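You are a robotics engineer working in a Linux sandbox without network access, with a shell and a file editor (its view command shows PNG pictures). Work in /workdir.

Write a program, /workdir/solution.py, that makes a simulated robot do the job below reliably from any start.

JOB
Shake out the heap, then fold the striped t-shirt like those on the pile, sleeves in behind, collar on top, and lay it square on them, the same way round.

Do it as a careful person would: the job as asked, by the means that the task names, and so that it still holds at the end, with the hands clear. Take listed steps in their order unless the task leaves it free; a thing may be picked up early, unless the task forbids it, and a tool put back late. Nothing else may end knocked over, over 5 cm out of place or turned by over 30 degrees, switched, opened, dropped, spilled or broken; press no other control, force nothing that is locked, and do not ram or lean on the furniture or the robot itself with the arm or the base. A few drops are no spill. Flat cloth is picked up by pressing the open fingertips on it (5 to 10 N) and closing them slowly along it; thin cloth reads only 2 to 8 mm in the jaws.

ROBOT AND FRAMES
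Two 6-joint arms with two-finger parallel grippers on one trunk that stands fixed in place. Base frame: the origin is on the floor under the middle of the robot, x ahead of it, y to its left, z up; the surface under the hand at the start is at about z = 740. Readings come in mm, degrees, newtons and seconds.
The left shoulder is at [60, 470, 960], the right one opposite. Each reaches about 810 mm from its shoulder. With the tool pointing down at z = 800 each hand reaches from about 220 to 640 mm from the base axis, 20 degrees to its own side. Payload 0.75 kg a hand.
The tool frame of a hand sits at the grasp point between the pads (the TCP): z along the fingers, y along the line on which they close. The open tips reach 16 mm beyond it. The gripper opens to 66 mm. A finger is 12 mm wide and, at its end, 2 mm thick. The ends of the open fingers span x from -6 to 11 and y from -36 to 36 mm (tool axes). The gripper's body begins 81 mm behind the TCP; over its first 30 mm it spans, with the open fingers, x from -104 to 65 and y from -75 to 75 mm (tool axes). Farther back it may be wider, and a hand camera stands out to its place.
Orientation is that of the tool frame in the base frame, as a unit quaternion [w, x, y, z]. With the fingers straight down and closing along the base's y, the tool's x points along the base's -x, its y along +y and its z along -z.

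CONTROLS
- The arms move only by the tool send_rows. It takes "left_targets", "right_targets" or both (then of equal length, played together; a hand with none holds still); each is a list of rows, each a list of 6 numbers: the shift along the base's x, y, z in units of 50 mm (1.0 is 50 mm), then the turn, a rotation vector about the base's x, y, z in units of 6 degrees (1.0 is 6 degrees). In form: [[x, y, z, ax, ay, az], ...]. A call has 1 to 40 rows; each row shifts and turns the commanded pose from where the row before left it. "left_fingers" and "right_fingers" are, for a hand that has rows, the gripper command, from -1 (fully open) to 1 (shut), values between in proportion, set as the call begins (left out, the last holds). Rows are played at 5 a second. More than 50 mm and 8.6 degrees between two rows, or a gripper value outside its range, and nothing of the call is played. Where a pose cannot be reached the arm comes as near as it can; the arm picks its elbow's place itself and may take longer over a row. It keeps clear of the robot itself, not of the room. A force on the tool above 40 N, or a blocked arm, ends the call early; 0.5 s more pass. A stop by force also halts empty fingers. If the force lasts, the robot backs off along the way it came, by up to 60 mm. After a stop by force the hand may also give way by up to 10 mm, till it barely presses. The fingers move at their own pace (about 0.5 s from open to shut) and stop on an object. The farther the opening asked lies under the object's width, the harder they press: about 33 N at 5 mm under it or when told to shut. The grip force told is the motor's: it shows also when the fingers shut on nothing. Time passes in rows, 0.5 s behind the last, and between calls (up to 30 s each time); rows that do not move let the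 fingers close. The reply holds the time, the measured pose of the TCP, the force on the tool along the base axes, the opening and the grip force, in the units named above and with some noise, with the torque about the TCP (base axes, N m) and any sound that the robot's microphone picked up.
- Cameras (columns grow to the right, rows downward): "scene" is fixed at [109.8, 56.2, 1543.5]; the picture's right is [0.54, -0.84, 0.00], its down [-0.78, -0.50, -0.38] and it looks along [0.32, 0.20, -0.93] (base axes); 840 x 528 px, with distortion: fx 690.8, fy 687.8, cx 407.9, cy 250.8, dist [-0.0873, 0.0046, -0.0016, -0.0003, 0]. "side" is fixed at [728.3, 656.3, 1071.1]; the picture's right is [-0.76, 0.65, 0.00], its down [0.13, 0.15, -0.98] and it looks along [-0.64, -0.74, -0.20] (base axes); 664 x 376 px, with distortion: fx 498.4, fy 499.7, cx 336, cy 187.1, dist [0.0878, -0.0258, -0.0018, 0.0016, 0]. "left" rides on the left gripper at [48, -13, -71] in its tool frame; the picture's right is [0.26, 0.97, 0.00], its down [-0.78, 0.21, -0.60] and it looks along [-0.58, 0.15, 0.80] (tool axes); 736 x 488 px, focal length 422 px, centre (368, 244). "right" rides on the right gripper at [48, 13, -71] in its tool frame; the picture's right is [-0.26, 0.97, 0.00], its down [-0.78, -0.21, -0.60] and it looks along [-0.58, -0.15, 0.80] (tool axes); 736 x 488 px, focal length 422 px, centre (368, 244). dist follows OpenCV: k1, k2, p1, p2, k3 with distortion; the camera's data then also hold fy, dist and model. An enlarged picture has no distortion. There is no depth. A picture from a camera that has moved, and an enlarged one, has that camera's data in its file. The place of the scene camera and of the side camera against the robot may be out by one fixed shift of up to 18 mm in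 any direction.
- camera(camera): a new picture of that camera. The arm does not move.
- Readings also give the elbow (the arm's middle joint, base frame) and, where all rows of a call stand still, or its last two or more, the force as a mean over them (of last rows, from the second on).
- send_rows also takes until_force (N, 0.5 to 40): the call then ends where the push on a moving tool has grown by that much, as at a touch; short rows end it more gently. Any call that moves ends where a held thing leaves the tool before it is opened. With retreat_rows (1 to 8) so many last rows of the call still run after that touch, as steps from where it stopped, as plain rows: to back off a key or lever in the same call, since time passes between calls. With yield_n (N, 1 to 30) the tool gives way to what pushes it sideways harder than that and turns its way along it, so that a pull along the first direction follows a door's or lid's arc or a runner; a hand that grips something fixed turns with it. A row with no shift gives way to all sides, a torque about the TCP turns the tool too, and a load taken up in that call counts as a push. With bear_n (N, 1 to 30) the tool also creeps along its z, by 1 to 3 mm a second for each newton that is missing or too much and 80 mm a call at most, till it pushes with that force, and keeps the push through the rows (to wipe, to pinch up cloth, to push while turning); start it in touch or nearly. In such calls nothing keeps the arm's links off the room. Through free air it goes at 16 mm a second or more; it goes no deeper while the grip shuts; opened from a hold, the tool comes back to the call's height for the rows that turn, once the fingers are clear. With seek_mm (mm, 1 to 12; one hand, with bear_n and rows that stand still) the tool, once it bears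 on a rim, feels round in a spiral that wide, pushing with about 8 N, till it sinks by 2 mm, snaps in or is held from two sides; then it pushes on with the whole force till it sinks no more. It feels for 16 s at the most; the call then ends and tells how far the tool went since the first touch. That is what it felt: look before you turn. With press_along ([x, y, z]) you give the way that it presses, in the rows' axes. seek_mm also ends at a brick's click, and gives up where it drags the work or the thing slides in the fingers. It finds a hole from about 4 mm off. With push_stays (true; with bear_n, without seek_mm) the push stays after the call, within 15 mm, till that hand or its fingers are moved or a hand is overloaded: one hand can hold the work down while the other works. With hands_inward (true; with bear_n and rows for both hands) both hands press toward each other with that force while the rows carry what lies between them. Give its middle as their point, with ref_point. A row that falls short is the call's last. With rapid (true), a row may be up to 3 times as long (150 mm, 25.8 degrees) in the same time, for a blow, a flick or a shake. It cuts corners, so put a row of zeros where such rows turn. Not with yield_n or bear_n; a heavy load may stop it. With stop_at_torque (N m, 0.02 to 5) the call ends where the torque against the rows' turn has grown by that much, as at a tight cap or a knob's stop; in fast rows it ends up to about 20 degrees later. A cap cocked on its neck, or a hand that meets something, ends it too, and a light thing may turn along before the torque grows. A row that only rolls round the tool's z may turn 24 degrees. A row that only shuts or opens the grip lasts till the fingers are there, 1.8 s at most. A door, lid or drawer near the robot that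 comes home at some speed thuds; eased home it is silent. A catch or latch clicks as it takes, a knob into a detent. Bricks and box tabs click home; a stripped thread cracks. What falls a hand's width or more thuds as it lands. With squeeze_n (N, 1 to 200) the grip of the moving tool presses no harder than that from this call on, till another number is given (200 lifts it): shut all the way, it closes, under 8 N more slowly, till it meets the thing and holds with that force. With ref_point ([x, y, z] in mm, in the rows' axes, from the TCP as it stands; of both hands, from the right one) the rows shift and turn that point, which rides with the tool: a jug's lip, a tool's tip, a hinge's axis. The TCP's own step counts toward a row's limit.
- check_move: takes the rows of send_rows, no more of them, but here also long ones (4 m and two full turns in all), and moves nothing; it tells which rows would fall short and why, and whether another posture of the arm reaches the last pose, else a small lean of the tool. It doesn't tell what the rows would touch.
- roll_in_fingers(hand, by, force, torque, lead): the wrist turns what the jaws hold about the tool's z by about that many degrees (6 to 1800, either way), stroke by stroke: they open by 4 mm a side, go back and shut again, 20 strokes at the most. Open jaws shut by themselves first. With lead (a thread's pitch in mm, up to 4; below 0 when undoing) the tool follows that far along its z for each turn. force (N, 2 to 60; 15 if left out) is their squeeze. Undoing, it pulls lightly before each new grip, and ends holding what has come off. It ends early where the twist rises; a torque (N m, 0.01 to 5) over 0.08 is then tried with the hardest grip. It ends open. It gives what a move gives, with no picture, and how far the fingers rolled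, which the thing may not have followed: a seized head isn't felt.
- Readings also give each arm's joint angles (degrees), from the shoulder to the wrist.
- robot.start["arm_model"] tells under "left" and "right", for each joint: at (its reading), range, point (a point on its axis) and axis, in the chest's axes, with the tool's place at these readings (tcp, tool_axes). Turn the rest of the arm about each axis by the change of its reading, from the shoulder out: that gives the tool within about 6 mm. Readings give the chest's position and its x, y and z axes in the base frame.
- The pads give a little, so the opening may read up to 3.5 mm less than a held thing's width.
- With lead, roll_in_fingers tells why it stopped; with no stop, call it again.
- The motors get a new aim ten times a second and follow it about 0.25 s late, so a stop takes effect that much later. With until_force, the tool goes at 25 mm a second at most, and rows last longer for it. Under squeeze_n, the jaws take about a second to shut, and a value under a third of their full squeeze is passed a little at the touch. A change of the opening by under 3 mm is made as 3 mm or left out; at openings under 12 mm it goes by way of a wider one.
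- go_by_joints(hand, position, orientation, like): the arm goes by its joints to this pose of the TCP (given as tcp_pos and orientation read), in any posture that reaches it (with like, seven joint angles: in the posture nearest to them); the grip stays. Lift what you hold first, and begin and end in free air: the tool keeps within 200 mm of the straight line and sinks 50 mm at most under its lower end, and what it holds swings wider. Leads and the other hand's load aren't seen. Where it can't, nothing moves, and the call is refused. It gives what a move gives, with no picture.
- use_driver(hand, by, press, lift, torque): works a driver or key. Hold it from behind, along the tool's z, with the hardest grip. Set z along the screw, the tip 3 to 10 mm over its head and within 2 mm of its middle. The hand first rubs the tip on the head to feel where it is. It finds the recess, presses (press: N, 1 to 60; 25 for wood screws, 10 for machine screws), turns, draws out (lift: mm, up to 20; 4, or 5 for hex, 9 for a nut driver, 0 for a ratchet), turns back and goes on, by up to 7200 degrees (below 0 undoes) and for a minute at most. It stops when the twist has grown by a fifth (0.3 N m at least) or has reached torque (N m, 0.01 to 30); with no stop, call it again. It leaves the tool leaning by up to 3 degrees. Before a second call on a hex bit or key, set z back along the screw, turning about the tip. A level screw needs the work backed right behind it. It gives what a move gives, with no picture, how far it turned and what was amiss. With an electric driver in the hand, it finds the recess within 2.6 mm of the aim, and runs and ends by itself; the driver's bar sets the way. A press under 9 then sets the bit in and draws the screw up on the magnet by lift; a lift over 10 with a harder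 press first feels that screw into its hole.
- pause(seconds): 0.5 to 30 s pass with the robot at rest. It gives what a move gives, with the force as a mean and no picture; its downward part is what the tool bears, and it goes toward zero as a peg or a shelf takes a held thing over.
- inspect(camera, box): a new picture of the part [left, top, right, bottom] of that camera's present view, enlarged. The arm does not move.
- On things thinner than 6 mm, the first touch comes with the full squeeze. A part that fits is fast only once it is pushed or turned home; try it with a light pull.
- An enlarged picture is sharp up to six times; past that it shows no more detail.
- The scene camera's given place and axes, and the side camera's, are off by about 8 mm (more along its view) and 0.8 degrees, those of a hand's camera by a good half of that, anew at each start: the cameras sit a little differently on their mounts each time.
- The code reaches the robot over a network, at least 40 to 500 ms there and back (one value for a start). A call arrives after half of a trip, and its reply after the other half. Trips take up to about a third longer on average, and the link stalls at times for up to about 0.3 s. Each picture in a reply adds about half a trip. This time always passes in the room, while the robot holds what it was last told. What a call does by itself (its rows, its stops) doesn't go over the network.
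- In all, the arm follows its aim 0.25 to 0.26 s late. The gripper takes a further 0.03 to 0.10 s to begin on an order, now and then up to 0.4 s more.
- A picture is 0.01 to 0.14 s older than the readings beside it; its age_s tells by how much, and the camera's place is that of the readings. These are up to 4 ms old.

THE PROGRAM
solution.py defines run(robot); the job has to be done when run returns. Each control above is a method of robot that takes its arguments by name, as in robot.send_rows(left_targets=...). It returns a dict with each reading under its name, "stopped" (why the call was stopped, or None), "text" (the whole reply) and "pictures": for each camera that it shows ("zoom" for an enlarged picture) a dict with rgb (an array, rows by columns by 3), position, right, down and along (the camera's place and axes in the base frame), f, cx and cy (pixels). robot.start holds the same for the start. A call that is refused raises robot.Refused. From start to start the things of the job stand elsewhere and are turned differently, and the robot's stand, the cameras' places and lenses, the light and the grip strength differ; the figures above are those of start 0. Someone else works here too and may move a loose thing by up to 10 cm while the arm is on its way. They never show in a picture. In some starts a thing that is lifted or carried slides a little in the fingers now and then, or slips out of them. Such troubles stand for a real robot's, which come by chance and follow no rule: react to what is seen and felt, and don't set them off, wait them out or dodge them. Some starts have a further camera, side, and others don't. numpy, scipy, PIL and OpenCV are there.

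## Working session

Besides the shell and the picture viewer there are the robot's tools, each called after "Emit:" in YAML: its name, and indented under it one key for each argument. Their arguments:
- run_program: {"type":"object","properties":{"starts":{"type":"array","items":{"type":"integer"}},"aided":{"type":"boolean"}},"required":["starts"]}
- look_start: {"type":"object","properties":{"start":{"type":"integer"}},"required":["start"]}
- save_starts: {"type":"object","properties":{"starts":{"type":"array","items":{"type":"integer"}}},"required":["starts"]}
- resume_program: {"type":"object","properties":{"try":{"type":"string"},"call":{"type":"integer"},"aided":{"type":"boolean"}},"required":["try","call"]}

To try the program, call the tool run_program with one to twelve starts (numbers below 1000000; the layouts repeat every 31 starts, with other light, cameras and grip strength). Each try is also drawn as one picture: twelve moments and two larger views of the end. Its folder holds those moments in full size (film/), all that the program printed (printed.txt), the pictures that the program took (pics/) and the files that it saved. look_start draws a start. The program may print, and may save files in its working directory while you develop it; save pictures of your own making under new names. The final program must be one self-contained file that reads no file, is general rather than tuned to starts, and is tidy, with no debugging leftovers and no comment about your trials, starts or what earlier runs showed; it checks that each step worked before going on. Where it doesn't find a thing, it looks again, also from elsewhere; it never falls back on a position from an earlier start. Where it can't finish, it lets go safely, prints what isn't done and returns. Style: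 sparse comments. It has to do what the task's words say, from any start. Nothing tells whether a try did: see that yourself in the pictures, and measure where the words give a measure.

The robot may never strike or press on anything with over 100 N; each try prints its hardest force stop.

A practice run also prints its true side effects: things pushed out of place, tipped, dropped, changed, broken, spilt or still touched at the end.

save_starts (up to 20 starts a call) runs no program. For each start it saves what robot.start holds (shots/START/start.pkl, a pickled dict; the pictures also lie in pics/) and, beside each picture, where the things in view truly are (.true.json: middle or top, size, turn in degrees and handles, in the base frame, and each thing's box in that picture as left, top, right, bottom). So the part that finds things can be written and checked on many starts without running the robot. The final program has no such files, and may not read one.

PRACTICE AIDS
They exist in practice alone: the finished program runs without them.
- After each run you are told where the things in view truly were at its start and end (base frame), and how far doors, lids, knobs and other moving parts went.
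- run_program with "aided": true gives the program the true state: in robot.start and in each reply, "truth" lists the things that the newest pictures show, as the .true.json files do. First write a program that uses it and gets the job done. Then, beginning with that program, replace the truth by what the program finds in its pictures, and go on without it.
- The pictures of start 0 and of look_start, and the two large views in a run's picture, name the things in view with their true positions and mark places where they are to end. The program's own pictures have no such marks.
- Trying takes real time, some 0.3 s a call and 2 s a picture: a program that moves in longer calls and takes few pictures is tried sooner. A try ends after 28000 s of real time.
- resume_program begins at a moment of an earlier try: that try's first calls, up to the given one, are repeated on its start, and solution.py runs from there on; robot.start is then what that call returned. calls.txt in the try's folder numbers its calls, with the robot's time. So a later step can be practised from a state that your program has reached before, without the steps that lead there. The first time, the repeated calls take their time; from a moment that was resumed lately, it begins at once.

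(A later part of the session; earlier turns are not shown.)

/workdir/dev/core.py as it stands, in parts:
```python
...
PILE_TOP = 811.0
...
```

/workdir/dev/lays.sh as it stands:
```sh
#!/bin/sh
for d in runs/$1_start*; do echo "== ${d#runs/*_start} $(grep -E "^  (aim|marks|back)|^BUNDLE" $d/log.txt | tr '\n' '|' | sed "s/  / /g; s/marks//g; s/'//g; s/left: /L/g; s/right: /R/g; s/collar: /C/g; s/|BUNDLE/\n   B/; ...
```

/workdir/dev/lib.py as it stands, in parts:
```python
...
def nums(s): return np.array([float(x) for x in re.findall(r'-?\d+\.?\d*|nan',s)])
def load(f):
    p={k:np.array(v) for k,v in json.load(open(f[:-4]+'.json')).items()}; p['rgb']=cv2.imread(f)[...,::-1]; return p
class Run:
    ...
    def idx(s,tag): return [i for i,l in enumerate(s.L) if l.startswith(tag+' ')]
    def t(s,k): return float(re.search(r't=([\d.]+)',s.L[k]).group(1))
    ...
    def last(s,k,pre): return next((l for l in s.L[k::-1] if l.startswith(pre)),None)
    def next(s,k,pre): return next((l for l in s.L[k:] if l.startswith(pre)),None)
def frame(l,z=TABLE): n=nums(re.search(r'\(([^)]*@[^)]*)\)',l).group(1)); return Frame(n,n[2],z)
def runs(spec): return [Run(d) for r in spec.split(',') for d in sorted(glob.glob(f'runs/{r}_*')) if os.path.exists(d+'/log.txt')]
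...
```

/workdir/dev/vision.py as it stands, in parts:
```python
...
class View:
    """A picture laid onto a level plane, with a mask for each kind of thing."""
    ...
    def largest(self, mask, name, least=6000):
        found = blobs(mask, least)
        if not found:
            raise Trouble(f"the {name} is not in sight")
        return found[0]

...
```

Emit:
run_program:
  starts: [230,231,232,233,234,235,236,237,238,239,240,241]

```text
start 230: the program ran to its end; ended at 206 s after 95 calls; force stops 0; side effects: none; picture: runs/032_start230/film.png
truly, at the start (base frame, mm): striped t-shirt middle [441.0, 90.0, 772.0], its own corners (two of the hem, then the upper outer ends) [[362.0, 100.0, 741.0], [435.0, 95.0, 741.0], [471.0, -16.0, 741.0], [401.0, 176.0, 741.0]], the middle of its top edge [519.0, 52.0, 745.0], 21% lying open; folded red t-shirt middle [357.0, 420.0, 801.0], turned -79.0 degrees; folded grey t-shirt middle [364.0, 421.0, 780.0], turned -78.0 degrees; green shorts middle [423.0, -419.0, 768.0], its own corners (two of the hem, then the upper outer ends) [[378.0, -402.0, 741.0], [404.0, -511.0, 741.0], [454.0, -472.0, 743.0], [471.0, -435.0, 741.0]], the middle of its top edge [543.0, -429.0, 756.0], 25% lying open; folded yellow t-shirt middle [360.0, 420.0, 759.0], turned -79.0 degrees; t-shirt board middle [361.0, 419.0, 744.0], turned -79.0 degrees
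truly, at the end (base frame, mm): striped t-shirt middle [346.0, 435.0, 829.0], its own corners (two of the hem, then the upper outer ends) [[419.0, 471.0, 817.0], [409.0, 391.0, 836.0], [396.0, 413.0, 832.0], [372.0, 441.0, 831.0]], the middle of its top edge [460.0, 434.0, 813.0], 27% lying open; folded red t-shirt middle [361.0, 433.0, 801.0], turned -87.0 degrees; folded grey t-shirt middle [370.0, 435.0, 780.0], turned -86.0 degrees; folded yellow t-shirt middle [366.0, 437.0, 759.0], turned -87.0 degrees; green shorts middle [423.0, -419.0, 768.0], its own corners (two of the hem, then the upper outer ends) [[378.0, -402.0, 741.0], [404.0, -511.0, 741.0], [454.0, -472.0, 743.0], [471.0, -435.0, 741.0]], the middle of its top edge [543.0, -429.0, 756.0], 25% lying open; t-shirt board middle [366.0, 436.0, 744.0], turned -87.0 degrees; whistle middle [213.0, -441.0, 749.0], turned -98.0 degrees; yo-yo middle [240.0, -320.0, 755.0], turned 90.0 degrees

start 231: the program ran to its end; ended at 239 s after 99 calls; force stops 0; side effects: none; picture: runs/032_start231/film.png
truly, at the start (base frame, mm): striped t-shirt middle [441.0, 166.0, 772.0], its own corners (two of the hem, then the upper outer ends) [[369.0, 132.0, 741.0], [434.0, 167.0, 741.0], [524.0, 92.0, 741.0], [362.0, 217.0, 741.0]], the middle of its top edge [528.0, 176.0, 745.0], 20% lying open; yo-yo middle [240.0, -220.0, 755.0], turned 90.0 degrees; green shorts middle [423.0, -319.0, 768.0], its own corners (two of the hem, then the upper outer ends) [[377.0, -302.0, 741.0], [404.0, -411.0, 741.0], [454.0, -372.0, 743.0], [471.0, -335.0, 741.0]], the middle of its top edge [543.0, -330.0, 756.0], 25% lying open; folded red t-shirt middle [328.0, 558.0, 801.0], turned -97.0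 degrees; whistle middle [213.0, -341.0, 749.0], turned -98.0 degrees; folded grey t-shirt middle [331.0, 548.0, 780.0], turned -97.0 degrees; folded yellow t-shirt middle [331.0, 558.0, 759.0], turned -98.0 degrees; t-shirt board middle [331.0, 557.0, 744.0], turned -97.0 degrees
truly, at the end (base frame, mm): striped t-shirt middle [321.0, 562.0, 829.0], its own corners (two of the hem, then the upper outer ends) [[386.0, 562.0, 822.0], [384.0, 507.0, 815.0], [382.0, 522.0, 826.0], [354.0, 561.0, 839.0]], the middle of its top edge [433.0, 565.0, 813.0], 28% lying open; folded red t-shirt middle [337.0, 558.0, 801.0], turned -98.0 degrees; folded grey t-shirt middle [342.0, 550.0, 780.0], turned -96.0 degrees; folded yellow t-shirt middle [342.0, 559.0, 759.0], turned -97.0 degrees; t-shirt board middle [343.0, 558.0, 744.0], turned -97.0 degrees; green shorts middle [423.0, -319.0, 768.0], its own corners (two of the hem, then the upper outer ends) [[377.0, -302.0, 741.0], [404.0, -411.0, 741.0], [454.0, -372.0, 743.0], [471.0, -335.0, 741.0]], the middle of its top edge [543.0, -330.0, 756.0], 25% lying open; whistle middle [213.0, -341.0, 749.0], turned -98.0 degrees

start 232: the program ran to its end; ended at 240 s after 95 calls; force stops 0; side effects: none; picture: runs/032_start232/film.png
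truly, at the start (base frame, mm): striped t-shirt middle [468.0, 139.0, 772.0], its own corners (two of the hem, then the upper outer ends) [[390.0, 155.0, 741.0], [463.0, 144.0, 741.0], [491.0, 31.0, 741.0], [434.0, 228.0, 741.0]], the middle of its top edge [544.0, 96.0, 745.0], 21% lying open; yo-yo middle [240.0, -170.0, 755.0], turned 90.0 degrees; green shorts middle [423.0, -269.0, 768.0], its own corners (two of the hem, then the upper outer ends) [[377.0, -252.0, 741.0], [404.0, -361.0, 741.0], [454.0, -322.0, 743.0], [471.0, -285.0, 741.0]], the middle of its top edge [543.0, -280.0, 756.0], 25% lying open; folded red t-shirt middle [388.0, 566.0, 801.0], turned -107.0 degrees; folded grey t-shirt middle [390.0, 557.0, 780.0], turned -106.0 degrees; whistle middle [213.0, -291.0, 749.0], turned -98.0 degrees; folded yellow t-shirt middle [391.0, 565.0, 759.0], turned -108.0 degrees; t-shirt board middle [391.0, 564.0, 744.0], turned -107.0 degrees
truly, at the end (base frame, mm): striped t-shirt middle [393.0, 589.0, 830.0], its own corners (two of the hem, then the upper outer ends) [[491.0, 599.0, 813.0], [434.0, 505.0, 814.0], [430.0, 596.0, 837.0], [456.0, 618.0, 817.0]], the middle of its top edge [504.0, 571.0, 813.0], 26% lying open; folded red t-shirt middle [403.0, 583.0, 801.0], turned -99.0 degrees; folded grey t-shirt middle [408.0, 575.0, 780.0], turned -97.0 degrees; folded yellow t-shirt middle [408.0, 585.0, 759.0], turned -99.0 degrees; t-shirt board middle [411.0, 583.0, 744.0], turned -97.0 degrees; green shorts middle [423.0, -269.0, 768.0], its own corners (two of the hem, then the upper outer ends) [[377.0, -252.0, 741.0], [404.0, -361.0, 741.0], [454.0, -322.0, 743.0], [471.0, -285.0, 741.0]], the middle of its top edge [543.0, -280.0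, 756.0], 25% lying open

start 233: the program ran to its end; ended at 186 s after 87 calls; force stops 0; side effects: none; picture: runs/032_start233/film.png
truly, at the start (base frame, mm): striped t-shirt middle [444.0, 115.0, 772.0], its own corners (two of the hem, then the upper outer ends) [[366.0, 102.0, 741.0], [437.0, 118.0, 741.0], [503.0, 21.0, 741.0], [382.0, 186.0, 741.0]], the middle of its top edge [530.0, 100.0, 745.0], 21% lying open; folded red t-shirt middle [387.0, 540.0, 801.0], turned -90.0 degrees; folded grey t-shirt middle [393.0, 536.0, 780.0], turned -89.0 degrees; folded yellow t-shirt middle [389.0, 541.0, 759.0], turned -91.0 degrees; t-shirt board middle [390.0, 540.0, 744.0], turned -90.0 degrees; yo-yo middle [240.0, -220.0, 755.0], turned 90.0 degrees; green shorts middle [423.0, -319.0, 768.0], its own corners (two of the hem, then the upper outer ends) [[377.0, -302.0, 741.0], [404.0, -411.0, 741.0], [454.0, -372.0, 743.0], [471.0, -335.0, 741.0]], the middle of its top edge [543.0, -330.0, 756.0], 25% lying open; whistle middle [213.0, -341.0, 749.0], turned -98.0 degrees
truly, at the end (base frame, mm): striped t-shirt middle [386.0, 554.0, 830.0], its own corners (two of the hem, then the upper outer ends) [[457.0, 551.0, 827.0], [463.0, 528.0, 824.0], [443.0, 493.0, 831.0], [416.0, 535.0, 839.0]], the middle of its top edge [504.0, 547.0, 813.0], 26% lying open; folded red t-shirt middle [404.0, 552.0, 801.0], turned -95.0 degrees; folded grey t-shirt middle [411.0, 549.0, 780.0], turned -93.0 degrees; folded yellow t-shirt middle [410.0, 555.0, 759.0], turned -94.0 degrees; t-shirt board middle [411.0, 553.0, 744.0], turned -93.0 degrees; green shorts middle [423.0, -319.0, 768.0], its own corners (two of the hem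, then the upper outer ends) [[377.0, -302.0, 741.0], [404.0, -411.0, 741.0], [454.0, -372.0, 743.0], [471.0, -335.0, 741.0]], the middle of its top edge [543.0, -330.0, 756.0], 25% lying open; whistle middle [213.0, -341.0, 749.0], turned -98.0 degrees

start 234: the program ran to its end; ended at 704 s after 282 calls; force stops 1, the hardest at 40 N; side effects: kid tee is still touched; picture: runs/032_start234/film.png
truly, at the start (base frame, mm): striped t-shirt middle [416.0, -12.0, 772.0], its own corners (two of the hem, then the upper outer ends) [[337.0, -6.0, 741.0], [410.0, -8.0, 741.0], [452.0, -117.0, 741.0], [373.0, 72.0, 741.0]], the middle of its top edge [496.0, -46.0, 745.0], 21% lying open; yo-yo middle [240.0, -320.0, 755.0], turned 90.0 degrees; folded red t-shirt middle [383.0, 444.0, 801.0], turned -62.0 degrees; folded grey t-shirt middle [388.0, 437.0, 780.0], turned -61.0 degrees; green shorts middle [423.0, -419.0, 768.0], its own corners (two of the hem, then the upper outer ends) [[377.0, -402.0, 741.0], [404.0, -511.0, 741.0], [454.0, -472.0, 743.0], [471.0, -435.0, 741.0]], the middle of its top edge [543.0, -430.0, 756.0], 25% lying open; folded yellow t-shirt middle [386.0, 445.0, 759.0], turned -63.0 degrees; t-shirt board middle [387.0, 445.0, 744.0], turned -62.0 degrees; whistle middle [213.0, -441.0, 749.0], turned -98.0 degrees
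truly, at the end (base frame, mm): striped t-shirt middle [357.0, 26.0, 754.0], its own corners (two of the hem, then the upper outer ends) [[172.0, 171.0, 744.0], [209.0, 29.0, 742.0], [449.0, -58.0, 741.0], [458.0, 44.0, 755.0]], the middle of its top edge [518.0, -33.0, 750.0], 31% lying open; folded red t-shirt middle [389.0, 448.0, 801.0], turned -59.0 degrees; folded grey t-shirt middle [398.0, 444.0, 780.0], turned -59.0 degrees; folded yellow t-shirt middle [395.0, 452.0, 759.0], turned -60.0 degrees; green shorts middle [423.0, -419.0, 768.0], its own corners (two of the hem, then the upper outer ends) [[377.0, -402.0, 741.0], [404.0, -511.0, 741.0], [454.0, -472.0, 743.0], [471.0, -435.0, 741.0]], the middle of its top edge [543.0, -430.0, 756.0], 25% lying open; t-shirt board middle [397.0, 449.0, 744.0], turned -60.0 degrees; whistle middle [213.0, -441.0, 749.0], turned -98.0 degrees; yo-yo middle [240.0, -320.0, 755.0], turned 90.0 degrees
fold_side: a move was cut short (out of reach)
fold_side: the fingers did not catch the cloth
shake_out: a move was cut short (stopped in row 3 (right hand): the held thing left the tool; the commanded pose is now the measured one)
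shake_out: a move was cut short (stopped in row 3 (right hand): the held thing left the tool; the commanded pose is now the measured one)
shake_out: a move was cut short (stopped in row 16 (left hand): the arm was blocked (arm near the robot's body); the commanded pose is now the measured one)
shake_out: the fingers did not catch the cloth
shake_out: a move was cut short (stopped in row 3 (left hand): the held thing left the tool; the commanded pose is now the measured one)
shake_out: a move was cut short (out of reach)
Not done: the shirt is not folded and on the pile.

start 235: the program ran to its end; ended at 251 s after 110 calls; force stops 0; side effects: none; picture: runs/032_start235/film.png
truly, at the start (base frame, mm): striped t-shirt middle [482.0, 136.0, 772.0], its own corners (two of the hem, then the upper outer ends) [[404.0, 121.0, 741.0], [475.0, 139.0, 741.0], [543.0, 44.0, 741.0], [417.0, 205.0, 741.0]], the middle of its top edge [568.0, 124.0, 745.0], 21% lying open; yo-yo middle [240.0, -270.0, 755.0], turned 90.0 degrees; folded red t-shirt middle [386.0, 500.0, 801.0], turned -106.0 degrees; folded grey t-shirt middle [388.0, 491.0, 780.0], turned -105.0 degrees; green shorts middle [423.0, -369.0, 768.0], its own corners (two of the hem, then the upper outer ends) [[378.0, -352.0, 741.0], [404.0, -461.0, 741.0], [454.0, -422.0, 743.0], [471.0, -385.0, 741.0]], the middle of its top edge [543.0, -379.0, 756.0], 25% lying open; folded yellow t-shirt middle [389.0, 499.0, 759.0], turned -107.0 degrees; t-shirt board middle [389.0, 498.0, 744.0], turned -106.0 degrees; whistle middle [213.0, -391.0, 749.0], turned -98.0 degrees
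truly, at the end (base frame, mm): striped t-shirt middle [369.0, 503.0, 834.0], its own corners (two of the hem, then the upper outer ends) [[430.0, 490.0, 815.0], [414.0, 475.0, 814.0], [407.0, 446.0, 833.0], [388.0, 482.0, 841.0]], the middle of its top edge [479.0, 482.0, 818.0], 24% lying open; folded red t-shirt middle [388.0, 493.0, 801.0], turned -104.0 degrees; folded grey t-shirt middle [394.0, 483.0, 780.0], turned -102.0 degrees; folded yellow t-shirt middle [395.0, 494.0, 759.0], turned -104.0 degrees; t-shirt board middle [396.0, 490.0, 744.0], turned -102.0 degrees; green shorts middle [423.0, -369.0, 768.0], its own corners (two of the hem, then the upper outer ends) [[378.0, -352.0, 741.0], [404.0, -461.0, 741.0], [454.0, -422.0, 743.0], [471.0, -385.0, 741.0]], the middle of its top edge [543.0, -379.0, 756.0], 25% lying open; whistle middle [213.0, -391.0, 749.0], turned -98.0 degrees

start 236: the program ran to its end; ended at 232 s after 103 calls; force stops 0; side effects: none; picture: runs/032_start236/film.png
truly, at the start (base frame, mm): striped t-shirt middle [460.0, 116.0, 772.0], its own corners (two of the hem, then the upper outer ends) [[389.0, 80.0, 741.0], [452.0, 117.0, 741.0], [545.0, 45.0, 741.0], [379.0, 164.0, 741.0]], the middle of its top edge [546.0, 129.0, 745.0], 21% lying open; yo-yo middle [240.0, -270.0, 755.0], turned 90.0 degrees; folded red t-shirt middle [335.0, 479.0, 801.0], turned -102.0 degrees; green shorts middle [423.0, -369.0, 768.0], its own corners (two of the hem, then the upper outer ends) [[378.0, -352.0, 741.0], [404.0, -461.0, 741.0], [454.0, -422.0, 743.0], [471.0, -385.0, 741.0]], the middle of its top edge [543.0, -379.0, 756.0], 25% lying open; folded grey t-shirt middle [337.0, 467.0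, 780.0], turned -102.0 degrees; folded yellow t-shirt middle [337.0, 478.0, 759.0], turned -103.0 degrees; t-shirt board middle [338.0, 477.0, 744.0], turned -102.0 degrees; whistle middle [213.0, -391.0, 749.0], turned -98.0 degrees
truly, at the end (base frame, mm): striped t-shirt middle [335.0, 478.0, 829.0], its own corners (two of the hem, then the upper outer ends) [[417.0, 463.0, 818.0], [402.0, 388.0, 821.0], [354.0, 456.0, 830.0], [370.0, 486.0, 830.0]], the middle of its top edge [443.0, 458.0, 813.0], 27% lying open; folded red t-shirt middle [353.0, 469.0, 801.0], turned -103.0 degrees; folded grey t-shirt middle [357.0, 460.0, 780.0], turned -102.0 degrees; folded yellow t-shirt middle [358.0, 471.0, 759.0], turned -103.0 degrees; t-shirt board middle [360.0, 470.0, 744.0], turned -102.0 degrees; green shorts middle [423.0, -369.0, 768.0], its own corners (two of the hem, then the upper outer ends) [[378.0, -352.0, 741.0], [404.0, -461.0, 741.0], [454.0, -422.0, 743.0], [471.0, -385.0, 741.0]], the middle of its top edge [543.0, -379.0, 756.0], 25% lying open; whistle middle [213.0, -391.0, 749.0], turned -98.0 degrees

start 237: the program ran to its end; ended at 237 s after 110 calls; force stops 0; side effects: none; picture: runs/032_start237/film.png
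truly, at the start (base frame, mm): striped t-shirt middle [371.0, 9.0, 772.0], its own corners (two of the hem, then the upper outer ends) [[292.0, 14.0, 741.0], [365.0, 13.0, 741.0], [408.0, -95.0, 741.0], [326.0, 92.0, 741.0]], the middle of its top edge [452.0, -24.0, 745.0], 20% lying open; folded red t-shirt middle [396.0, 425.0, 801.0], turned -99.0 degrees; folded grey t-shirt middle [399.0, 414.0, 780.0], turned -99.0 degrees; folded yellow t-shirt middle [399.0, 425.0, 759.0], turned -100.0 degrees; t-shirt board middle [399.0, 424.0, 744.0], turned -99.0 degrees; yo-yo middle [240.0, -320.0, 755.0], turned 90.0 degrees; green shorts middle [423.0, -419.0, 768.0], its own corners (two of the hem, then the upper outer ends) [[377.0, -402.0, 741.0], [404.0, -511.0, 741.0], [454.0, -472.0, 743.0], [471.0, -435.0, 741.0]], the middle of its top edge [543.0, -430.0, 756.0], 25% lying open
truly, at the end (base frame, mm): striped t-shirt middle [400.0, 435.0, 832.0], its own corners (two of the hem, then the upper outer ends) [[491.0, 415.0, 827.0], [456.0, 375.0, 818.0], [432.0, 396.0, 834.0], [439.0, 446.0, 836.0]], the middle of its top edge [504.0, 418.0, 814.0], 23% lying open; folded red t-shirt middle [418.0, 435.0, 801.0], turned -100.0 degrees; folded grey t-shirt middle [425.0, 425.0, 780.0], turned -98.0 degrees; folded yellow t-shirt middle [425.0, 436.0, 759.0], turned -100.0 degrees; green shorts middle [423.0, -419.0, 768.0], its own corners (two of the hem, then the upper outer ends) [[377.0, -402.0, 741.0], [404.0, -511.0, 741.0], [454.0, -472.0, 743.0], [471.0, -435.0, 741.0]], the middle of its top edge [543.0, -430.0, 756.0], 25% lying open; t-shirt board middle [426.0, 435.0, 744.0], turned -99.0 degrees; yo-yo middle [240.0, -320.0, 755.0],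 turned 90.0 degrees

start 238: the program ran to its end; ended at 265 s after 106 calls; force stops 0; side effects: none; picture: runs/032_start238/film.png
truly, at the start (base frame, mm): striped t-shirt middle [421.0, -4.0, 772.0], its own corners (two of the hem, then the upper outer ends) [[343.0, -18.0, 741.0], [414.0, -1.0, 741.0], [481.0, -97.0, 741.0], [358.0, 66.0, 741.0]], the middle of its top edge [507.0, -17.0, 745.0], 21% lying open; yo-yo middle [240.0, -320.0, 755.0], turned 90.0 degrees; folded red t-shirt middle [380.0, 468.0, 801.0], turned -120.0 degrees; folded grey t-shirt middle [379.0, 466.0, 780.0], turned -120.0 degrees; green shorts middle [423.0, -419.0, 768.0], its own corners (two of the hem, then the upper outer ends) [[378.0, -402.0, 741.0], [404.0, -511.0, 741.0], [454.0, -472.0, 743.0], [471.0, -435.0, 741.0]], the middle of its top edge [543.0, -429.0, 756.0], 25% lying open; folded yellow t-shirt middle [382.0, 467.0, 759.0], turned -121.0 degrees; t-shirt board middle [382.0, 465.0, 744.0], turned -120.0 degrees
truly, at the end (base frame, mm): striped t-shirt middle [356.0, 483.0, 829.0], its own corners (two of the hem, then the upper outer ends) [[448.0, 480.0, 820.0], [405.0, 450.0, 826.0], [398.0, 430.0, 829.0], [383.0, 483.0, 841.0]], the middle of its top edge [467.0, 443.0, 816.0], 28% lying open; folded red t-shirt middle [374.0, 477.0, 801.0], turned -110.0 degrees; folded grey t-shirt middle [377.0, 472.0, 780.0], turned -109.0 degrees; folded yellow t-shirt middle [379.0, 477.0, 759.0], turned -111.0 degrees; t-shirt board middle [384.0, 477.0, 744.0], turned -110.0 degrees; green shorts middle [423.0, -419.0, 768.0], its own corners (two of the hem, then the upper outer ends) [[378.0, -402.0, 741.0], [404.0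, -511.0, 741.0], [454.0, -472.0, 743.0], [471.0, -435.0, 741.0]], the middle of its top edge [543.0, -429.0, 756.0], 25% lying open; whistle middle [213.0, -441.0, 749.0], turned -98.0 degrees; yo-yo middle [240.0, -320.0, 755.0], turned 90.0 degrees

start 239: the program ran to its end; ended at 225 s after 99 calls; force stops 0; side effects: none; picture: runs/032_start239/film.png
truly, at the start (base frame, mm): striped t-shirt middle [437.0, 51.0, 772.0], its own corners (two of the hem, then the upper outer ends) [[361.0, 74.0, 741.0], [432.0, 57.0, 741.0], [449.0, -59.0, 741.0], [412.0, 142.0, 741.0]], the middle of its top edge [508.0, 1.0, 745.0], 21% lying open; folded red t-shirt middle [333.0, 426.0, 801.0], turned -64.0 degrees; folded grey t-shirt middle [339.0, 419.0, 780.0], turned -63.0 degrees; folded yellow t-shirt middle [336.0, 427.0, 759.0], turned -65.0 degrees; yo-yo middle [240.0, -320.0, 755.0], turned 90.0 degrees; t-shirt board middle [337.0, 427.0, 744.0], turned -64.0 degrees; green shorts middle [423.0, -419.0, 768.0], its own corners (two of the hem, then the upper outer ends) [[378.0, -402.0, 741.0], [404.0, -511.0, 741.0], [454.0, -472.0, 743.0], [471.0, -435.0, 741.0]], the middle of its top edge [543.0, -429.0, 756.0], 25% lying open; whistle middle [213.0, -441.0, 749.0], turned -98.0 degrees
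truly, at the end (base frame, mm): striped t-shirt middle [311.0, 422.0, 830.0], its own corners (two of the hem, then the upper outer ends) [[372.0, 475.0, 817.0], [376.0, 367.0, 837.0], [359.0, 404.0, 832.0], [341.0, 426.0, 839.0]], the middle of its top edge [419.0, 469.0, 813.0], 27% lying open; folded red t-shirt middle [324.0, 424.0, 801.0], turned -63.0 degrees; folded grey t-shirt middle [330.0, 419.0, 780.0], turned -62.0 degrees; folded yellow t-shirt middle [327.0, 427.0, 759.0], turned -64.0 degrees; green shorts middle [423.0, -419.0, 768.0], its own corners (two of the hem, then the upper outer ends) [[378.0, -402.0, 741.0], [404.0, -511.0, 741.0], [454.0, -472.0, 743.0], [471.0, -435.0, 741.0]], the middle of its top edge [543.0, -429.0, 756.0], 25% lying open; t-shirt board middle [329.0, 428.0, 744.0], turned -62.0 degrees; whistle middle [213.0, -441.0, 749.0], turned -98.0 degrees; yo-yo middle [240.0, -320.0, 755.0], turned 90.0 degrees

start 240: the program ran to its end; ended at 271 s after 105 calls; force stops 0; side effects: none; picture: runs/032_start240/film.png
truly, at the start (base frame, mm): striped t-shirt middle [480.0, 105.0, 772.0], its own corners (two of the hem, then the upper outer ends) [[402.0, 92.0, 741.0], [473.0, 108.0, 741.0], [539.0, 11.0, 741.0], [418.0, 176.0, 741.0]], the middle of its top edge [566.0, 90.0, 745.0], 21% lying open; folded red t-shirt middle [366.0, 518.0, 801.0], turned -118.0 degrees; yo-yo middle [240.0, -220.0, 755.0], turned 90.0 degrees; folded grey t-shirt middle [366.0, 516.0, 780.0], turned -117.0 degrees; folded yellow t-shirt middle [369.0, 517.0, 759.0], turned -119.0 degrees; t-shirt board middle [369.0, 515.0, 744.0], turned -118.0 degrees; green shorts middle [423.0, -319.0, 768.0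], its own corners (two of the hem, then the upper outer ends) [[377.0, -302.0, 741.0], [404.0, -411.0, 741.0], [454.0, -372.0, 743.0], [471.0, -335.0, 741.0]], the middle of its top edge [543.0, -330.0, 756.0], 25% lying open; whistle middle [213.0, -341.0, 749.0], turned -98.0 degrees
truly, at the end (base frame, mm): striped t-shirt middle [368.0, 527.0, 829.0], its own corners (two of the hem, then the upper outer ends) [[433.0, 489.0, 825.0], [407.0, 425.0, 816.0], [397.0, 479.0, 831.0], [386.0, 522.0, 850.0]], the middle of its top edge [458.0, 459.0, 822.0], 26% lying open; folded red t-shirt middle [389.0, 509.0, 801.0], turned -121.0 degrees; folded grey t-shirt middle [392.0, 511.0, 780.0], turned -120.0 degrees; folded yellow t-shirt middle [396.0, 512.0, 759.0], turned -122.0 degrees; t-shirt board middle [396.0, 509.0, 744.0], turned -121.0 degrees; green shorts middle [423.0, -319.0, 768.0], its own corners (two of the hem, then the upper outer ends) [[377.0, -302.0, 741.0], [404.0, -411.0, 741.0], [454.0, -372.0, 743.0], [471.0, -335.0, 741.0]], the middle of its top edge [543.0, -330.0, 756.0], 25% lying open; whistle middle [213.0, -341.0, 749.0], turned -98.0 degrees

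start 241: the program ran to its end; ended at 216 s after 98 calls; force stops 0; side effects: none; picture: runs/032_start241/film.png
truly, at the start (base frame, mm): striped t-shirt middle [503.0, -156.0, 772.0], its own corners (two of the hem, then the upper outer ends) [[424.0, -161.0, 741.0], [496.0, -152.0, 741.0], [553.0, -254.0, 741.0], [447.0, -79.0, 741.0]], the middle of its top edge [587.0, -177.0, 745.0], 21% lying open; folded red t-shirt middle [351.0, 278.0, 801.0], turned -90.0 degrees; folded grey t-shirt middle [357.0, 274.0, 780.0], turned -90.0 degrees; folded yellow t-shirt middle [354.0, 278.0, 759.0], turned -91.0 degrees; t-shirt board middle [355.0, 277.0, 744.0], turned -90.0 degrees; yo-yo middle [290.0, -470.0, 755.0], turned 90.0 degrees; green shorts middle [473.0, -569.0, 768.0], its own corners (two of the hem, then the upper outer ends) [[427.0, -552.0, 741.0], [454.0, -661.0, 741.0], [504.0, -622.0, 743.0], [521.0, -585.0, 741.0]], the middle of its top edge [593.0, -580.0, 756.0], 25% lying open; whistle middle [263.0, -591.0, 749.0], turned -98.0 degrees
truly, at the end (base frame, mm): striped t-shirt middle [327.0, 267.0, 828.0], its own corners (two of the hem, then the upper outer ends) [[399.0, 294.0, 823.0], [400.0, 196.0, 815.0], [372.0, 230.0, 824.0], [338.0, 275.0, 829.0]], the middle of its top edge [440.0, 278.0, 813.0], 28% lying open; yo-yo middle [290.0, -470.0, 755.0], turned 90.0 degrees; whistle middle [263.0, -591.0, 749.0], turned -98.0 degrees; green shorts middle [473.0, -569.0, 768.0], its own corners (two of the hem, then the upper outer ends) [[427.0, -552.0, 741.0], [454.0, -661.0, 741.0], [504.0, -622.0, 743.0], [521.0, -585.0, 741.0]], the middle of its top edge [593.0, -580.0, 756.0], 25% lying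 open; folded red t-shirt middle [345.0, 266.0, 801.0], turned -88.0 degrees; folded grey t-shirt middle [353.0, 262.0, 780.0], turned -88.0 degrees; folded yellow t-shirt middle [349.0, 265.0, 759.0], turned -89.0 degrees
```

```bash
cd /workdir; python3 dev/top.py 032; cp view/m.jpg view/top32.jpg; dev/lays.sh 032 | cut -c1-260; grep -n -B22 -m1 "TROUBLE" runs/032_start234/log.txt | sed 's/array//g' | cut -c1-250
```

```text
== 230  aim 0 0|  {C-3, L8, R6} end 112
   B (316,215 @-7.8) size [224. 197.] bare [0. 0.] [-0. -0.] collar -2.3929304138607463 fill 0.85|  [-3. 19. 0.]|
== 231  aim 0 0|  {C15, L8, R-12} end 110
   B (309,229 @-4.0) size [233. 204.] bare [0. 0.] [-0. -0.] collar 18.746762501310553 fill 0.84|  [-6. 13. 0.]|
== 232  aim 0 0|  {C2, L-7, R-3} end 115
   B (327,216 @2.2) size [219. 201.] bare [0. 0.] [-0. -0.] collar -4.99950979644937 fill 0.81|  [14. 15. 0.]|
== 233  aim 0 0|  {C10, L6, R25} end 114| aim -12 -10|  {C0, L3, R11} end 113
   B (317,253 @-4.8) size [228. 181.] bare [ 0. -0.] [-0. -0.] collar -1.9096105298133779 fill 0.89|  [13. 10. 0.]|
== 234  aim 0 0|  {L-6, R-3} end 101
   B (375,223 @1.6) size [203. 179.] bare [0. 0.] [ 1. -0.] collar None fill 0.86| aim 0 0|  [5. 3. 0.]|
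== 235  aim 0 0|  {L-7, R17} end 106
   B (326,226 @0.4) size [216. 164.] bare [ 0. -6.] [ 1. -0.] collar 5.35712352965124 fill 0.93|  [-2. 23. 0.]|  [-5. 7. 0.]|
== 236  aim 0 0|  {L0, R6} end 103
   B (328,219 @-4.0) size [222. 191.] bare [0. 0.] [ 1. -0.] collar 8.485718017048466 fill 0.92|  [ 9. -1. 0.]|
== 237  aim 0 0|  {C22, L-2, R25} end 103| aim -9 -14|  {C28, L-8, R13} end 107| aim -11 -29|  {C18, L-16, R3} end 108
   B (340,222 @-3.1) size [220. 170.] bare [0. 0.] [3. 5.] collar 23.18860493101889 fill 0.86|  [-23. -4.  0.]|  [10. -2. 0.]|
== 238  aim 0 0|  {L5, R17} end 115| aim -9 -9|  {C0, L1, R2} end 112
   B (341,240 @4.2) size [230. 189.] bare [0. 0.] [-0. -0.] collar -5.17304168918513 fill 0.90|  [-9. 16. 0.]|
== 239  aim 0 0|  {C13, L7, R9} end 117| aim -6 -9|  {C-4, L2, R-6} end 117
   B (341,213 @2.7) size [220. 193.] bare [0. 0.] [ 0. -0.] collar -4.494858217937356 fill 0.88|  [-3. -2. 0.]|
== 240  aim 0 0|  {C13, L6, R27} end 102| aim -13 -12|  {C1, L-3, R1} end 101
   B (317,232 @-8.1) size [227. 187.] bare [0. 0.] [ 5. -0.] collar 1.811040037148004 fill 0.90|  [12. 8. 0.]|
== 241  aim 0 0|  {C6, L0, R-3} end 104
   B (341,231 @2.7) size [220. 205.] bare [0. 0.] [0. 0.] collar 1.3063712825028233 fill 0.87|  [-13. -10.  0.]|
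69-  peek right [ 482. -153.  740.] [-4.  4.  0.]
70-  grips {'left': (([454.,  22., 740.]), (-65.0, 20)), 'right': (([ 462., -128.,  740.]), (65.0, 20))}
71-press t=278.7 real=1898 l:[456.  21. 744.] e[ 5. -6. 11.] F[10. -9. 14.] w30.0 r:[ 465. -128.  745.] e[ 8.  4. 12.] F[ 7.  4. 17.] w30.0
72-shut t=284.7 real=1940 l:[452.  18. 744.] e[ 1. -9. 11.] F[ 2. -5. 12.] w4.4 r:[ 463. -125.  745.] e[ 6.  7. 12.] F[ 5.  4. 15.] w4.1
73-laid t=297.2 real=2094 l:[608.  77. 762.] e[ -7.   2. -10.] F[-18.   9.   4.] w4.1 r:[604. -74. 765.] e[-11.   2.  -7.] F[-20. -11.   4.] w3.3
74-first t=304.1 real=2113 l:[ 332.  557. 1068.] e[  2.  -3. -12.] F[ 1. -1. -8.] w49.6 r:[ 333. -558. 1067.] e[  3.   2. -13.] F[-0.  0. -9.] w50.0
75-  corners {'left': ([254., 137., 740.]), 'right': ([ 282., -120.,  740.])} 69216.0 (np.float64(-318.0), np.float64(310.0))
76-  peek left [254. 137. 740.] [-7.  5.  0.]
77-  peek right [ 282. -120.  740.] [ 1. -9.  0.]
78-  shift [17. -2.]
79-  grips {'left': (([262., 123., 740.]), (7.438285115195626, 0)), 'right': (([ 292., -107.,  740.]), (7.438285115195626, 0))}
80-press t=312.1 real=2126 l:[261. 124. 740.] e[-1.  1.  7.] F[-7. 10. 19.] w39.2 r:[ 291. -106.  741.] e[-1.  1.  8.] F[ -9. -12.  20.] w40.0
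81-shut t=318.2 real=2168 l:[263. 120. 740.] e[ 1. -3.  7.] F[-1. -0. 16.] w3.7 r:[ 293. -101.  741.] e[1. 6. 8.] F[-5. -5. 14.] w7.0
82-laid t=333.8 real=2276 l:[234. 126. 761.] e[-0.  5. -1.] F[-5. 10.  3.] w3.3 r:[ 234. -126.  760.] e[ 0. -4. -2.] F[ -6. -12.   3.] w4.8
83-  outline (641,-45 @-6.4) hem 218.0 [152. 149. 142.  92.  nan] [-153. -147. -154. -176.   nan]
84-second t=340.3 real=2298 l:[ 329.  558. 1077.] e[-1. -2. -3.] F[-10.  -4.  -8.] w34.4 r:[ 327. -558. 1075.] e[-3.  2. -5.] F[-9.  3. -9.] w34.8
85-  shirt (641,-49 @-7.0) -4.0
86-  grips {'left': (([610.,  36., 740.]), (-37.002841589197985, 32)), 'right': (([277.,  77., 740.]), (-7.0028415891979865, 4))}
87-press t=347.4 real=2310 l:[615.  33. 745.] e[ 5. -3. 12.] F[ 8. -5. 13.] w34.8 r:[279.  81. 741.] e[3. 4. 8.] F[ 7. 18. 16.] w33.3
88-shut t=353.4 real=2340 l:[612.  28. 746.] e[ 2. -8. 13.] F[-2.  0. 13.] w2.2 r:[280.  81. 740.] e[4. 4. 7.] F[ -5. -15.  12.] w5.9
89-!! t=357.1 real=2359 l:[ 580. -130.  892.] e[ -26. -161.  134.] F[-1. -2.  3.] w2.2 r:[ 255. -100.  895.] e[ -21. -172.  137.] F[ 6. 14. -3.] w3.3
90-    ['left hand out of reach, approached as far as the arm can: row 12 (row 12: the arm is stretched; short by 8.0 mm and 5.0 degrees)']
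91:TROUBLE fold_side a move was cut short (out of reach)
```

View /workdir/view/top32.jpg

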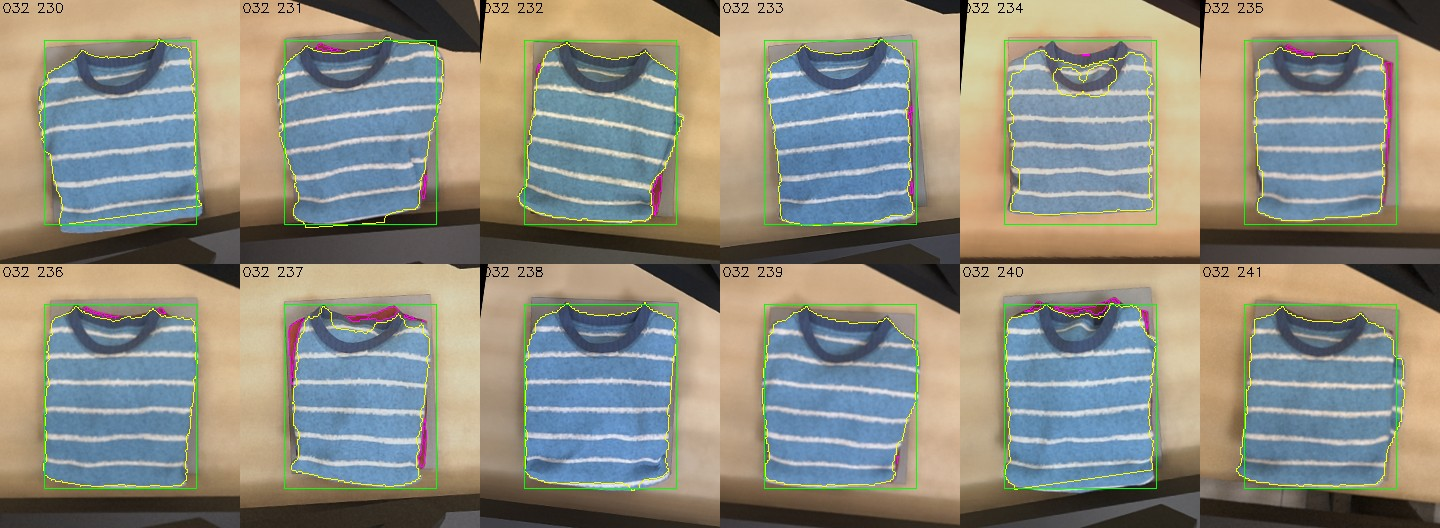

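```bash
cd /workdir; python3 - <<'E'
exec(open('dev/lib.py').read())
for r in runs('031,032'):
    ks=r.idx('bundle')
    if not ks: continue
    k=ks[0]
    f=next((f for f,t in r.T.items() if f.endswith('left.png') and t>r.t(k)),None)
    B=r.next(k,'BUNDLE'); pile=frame(B,PILE_TOP); p=load(f); v=View(p,PILE_TOP+12)
    m=v.largest(v.shirt,'s'); t=v.tint[m]
    rgb=p['rgb']; 
    wood=np.median(rgb[(rgb[...,0]>rgb[...,2]+30)&(rgb[...,0]>150)],axis=0)
    o=r.last(r.idx('up')[0],'  outline'); n=nums(o); e=n[4:].reshape(2,5)
    s=r.last(r.idx('second')[0],'  outline'); n2=nums(s); e2=n2[4:].reshape(2,5)
    print(r.name,'wood',wood,'g',np.round(np.percentile(t[:,0],[25,50])*100),'b',np.round(np.percentile(t[:,1],[25,50])*100),'| strip',e[0]-e[1],'@',n[2],'flat',(e2[0]-e2[1])[:3],'bundle',nums(B)[3:5])
E
```

```text
031 200 wood [222. 189. 146.] g [29. 43.] b [71. 85.] | strip [156. 162. 166. 166. 178.] @ -2.2 flat [308. 320. 321.] bundle [234. 197.]
031 201 wood [245. 203. 160.] g [29. 43.] b [70. 85.] | strip [188. 186. 189. 146.  nan] @ -1.1 flat [302. 321. 316.] bundle [229. 198.]
031 204 wood [224. 185. 142.] g [28. 43.] b [68. 84.] | strip [166. 162. 160. 178. 184.] @ 0.2 flat [290. 312. 317.] bundle [218. 184.]
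031 205 wood [243. 202. 162.] g [27. 40.] b [69. 81.] | strip [174. 180. 176. 166. 158.] @ -1.0 flat [314. 320. 318.] bundle [229. 188.]
031 209 wood [251. 220. 172.] g [27. 40.] b [68. 82.] | strip [193. 201. 187. 181. 170.] @ -5.1 flat [324. 325. 334.] bundle [213. 195.]
031 210 wood [242. 210. 165.] g [23. 36.] b [63. 75.] | strip [184. 185. 184. 183. 146.] @ 1.5 flat [308. 316. 317.] bundle [222. 206.]
031 212 wood [213. 175. 133.] g [30. 44.] b [72. 86.] | strip [161. 173. 181. 186. 197.] @ -4.7 flat [314. 320. 320.] bundle [231. 209.]
031 213 wood [218. 181. 136.] g [26. 38.] b [67. 79.] | strip [154. 162. 150. 176. 172.] @ -1.2 flat [300. 314. 312.] bundle [213. 186.]
031 220 wood [229. 172. 123.] g [29. 44.] b [71. 88.] | strip [179. 175. 173. 161. 158.] @ -4.4 flat [299. 311. 315.] bundle [240. 191.]
032 230 wood [246. 210. 165.] g [28. 42.] b [68. 83.] | strip [154. 164. 164. 180. 160.] @ 0.6 flat [322. 327. 324.] bundle [224. 197.]
032 231 wood [211. 175. 136.] g [29. 43.] b [68. 84.] | strip [159. 167. 155. 191. 187.] @ -4.6 flat [318. 322. 322.] bundle [233. 204.]
032 232 wood [199. 166. 115.] g [30. 45.] b [74. 89.] | strip [174. 171. 163. 170. 116.] @ 2.5 flat [318. 326. 323.] bundle [219. 201.]
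032 233 wood [215. 189. 156.] g [30. 45.] b [74. 86.] | strip [173. 163. 160. 174. 162.] @ -2.0 flat [314. 322. 322.] bundle [228. 181.]
032 234 wood [255. 229. 174.] g [17. 24.] b [53. 63.] | strip [170. 182. 180. 184.  nan] @ 0.1 flat [308. 314. 316.] bundle [203. 179.]
032 235 wood [228. 188. 143.] g [26. 39.] b [65. 80.] | strip [160. 162. 162. 180. 187.] @ -0.1 flat [322. 326. 324.] bundle [216. 164.]
032 236 wood [224. 190. 147.] g [28. 43.] b [68. 84.] | strip [184. 178. 170. 168. 170.] @ -2.2 flat [312. 318. 323.] bundle [222. 191.]
032 237 wood [224. 204. 165.] g [23. 35.] b [61. 74.] | strip [166. 170. 164. 178. 174.] @ -2.6 flat [320. 325. 324.] bundle [220. 170.]
032 238 wood [215. 192. 163.] g [31. 45.] b [73. 86.] | strip [176. 184. 180. 190. 177.] @ 2.8 flat [310. 319. 321.] bundle [230. 189.]
032 239 wood [210. 178. 145.] g [30. 43.] b [69. 84.] | strip [170. 164. 164. 175. 184.] @ 0.9 flat [314. 318. 320.] bundle [220. 193.]
032 240 wood [225. 201. 161.] g [29. 43.] b [70. 84.] | strip [177. 177. 172. 167. 174.] @ -3.3 flat [316. 323. 323.] bundle [227. 187.]
032 241 wood [192. 157. 116.] g [29. 44.] b [70. 87.] | strip [181. 181. 177. 171. 173.] @ 3.4 flat [310. 316. 317.] bundle [220. 205.]
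```

```bash
cd /workdir; SC=0.5 python3 dev/show2.py 032 230,231,232,235,237,241 second,half,strip,bundle,bundle:side 1
```

```text
(no output)
```

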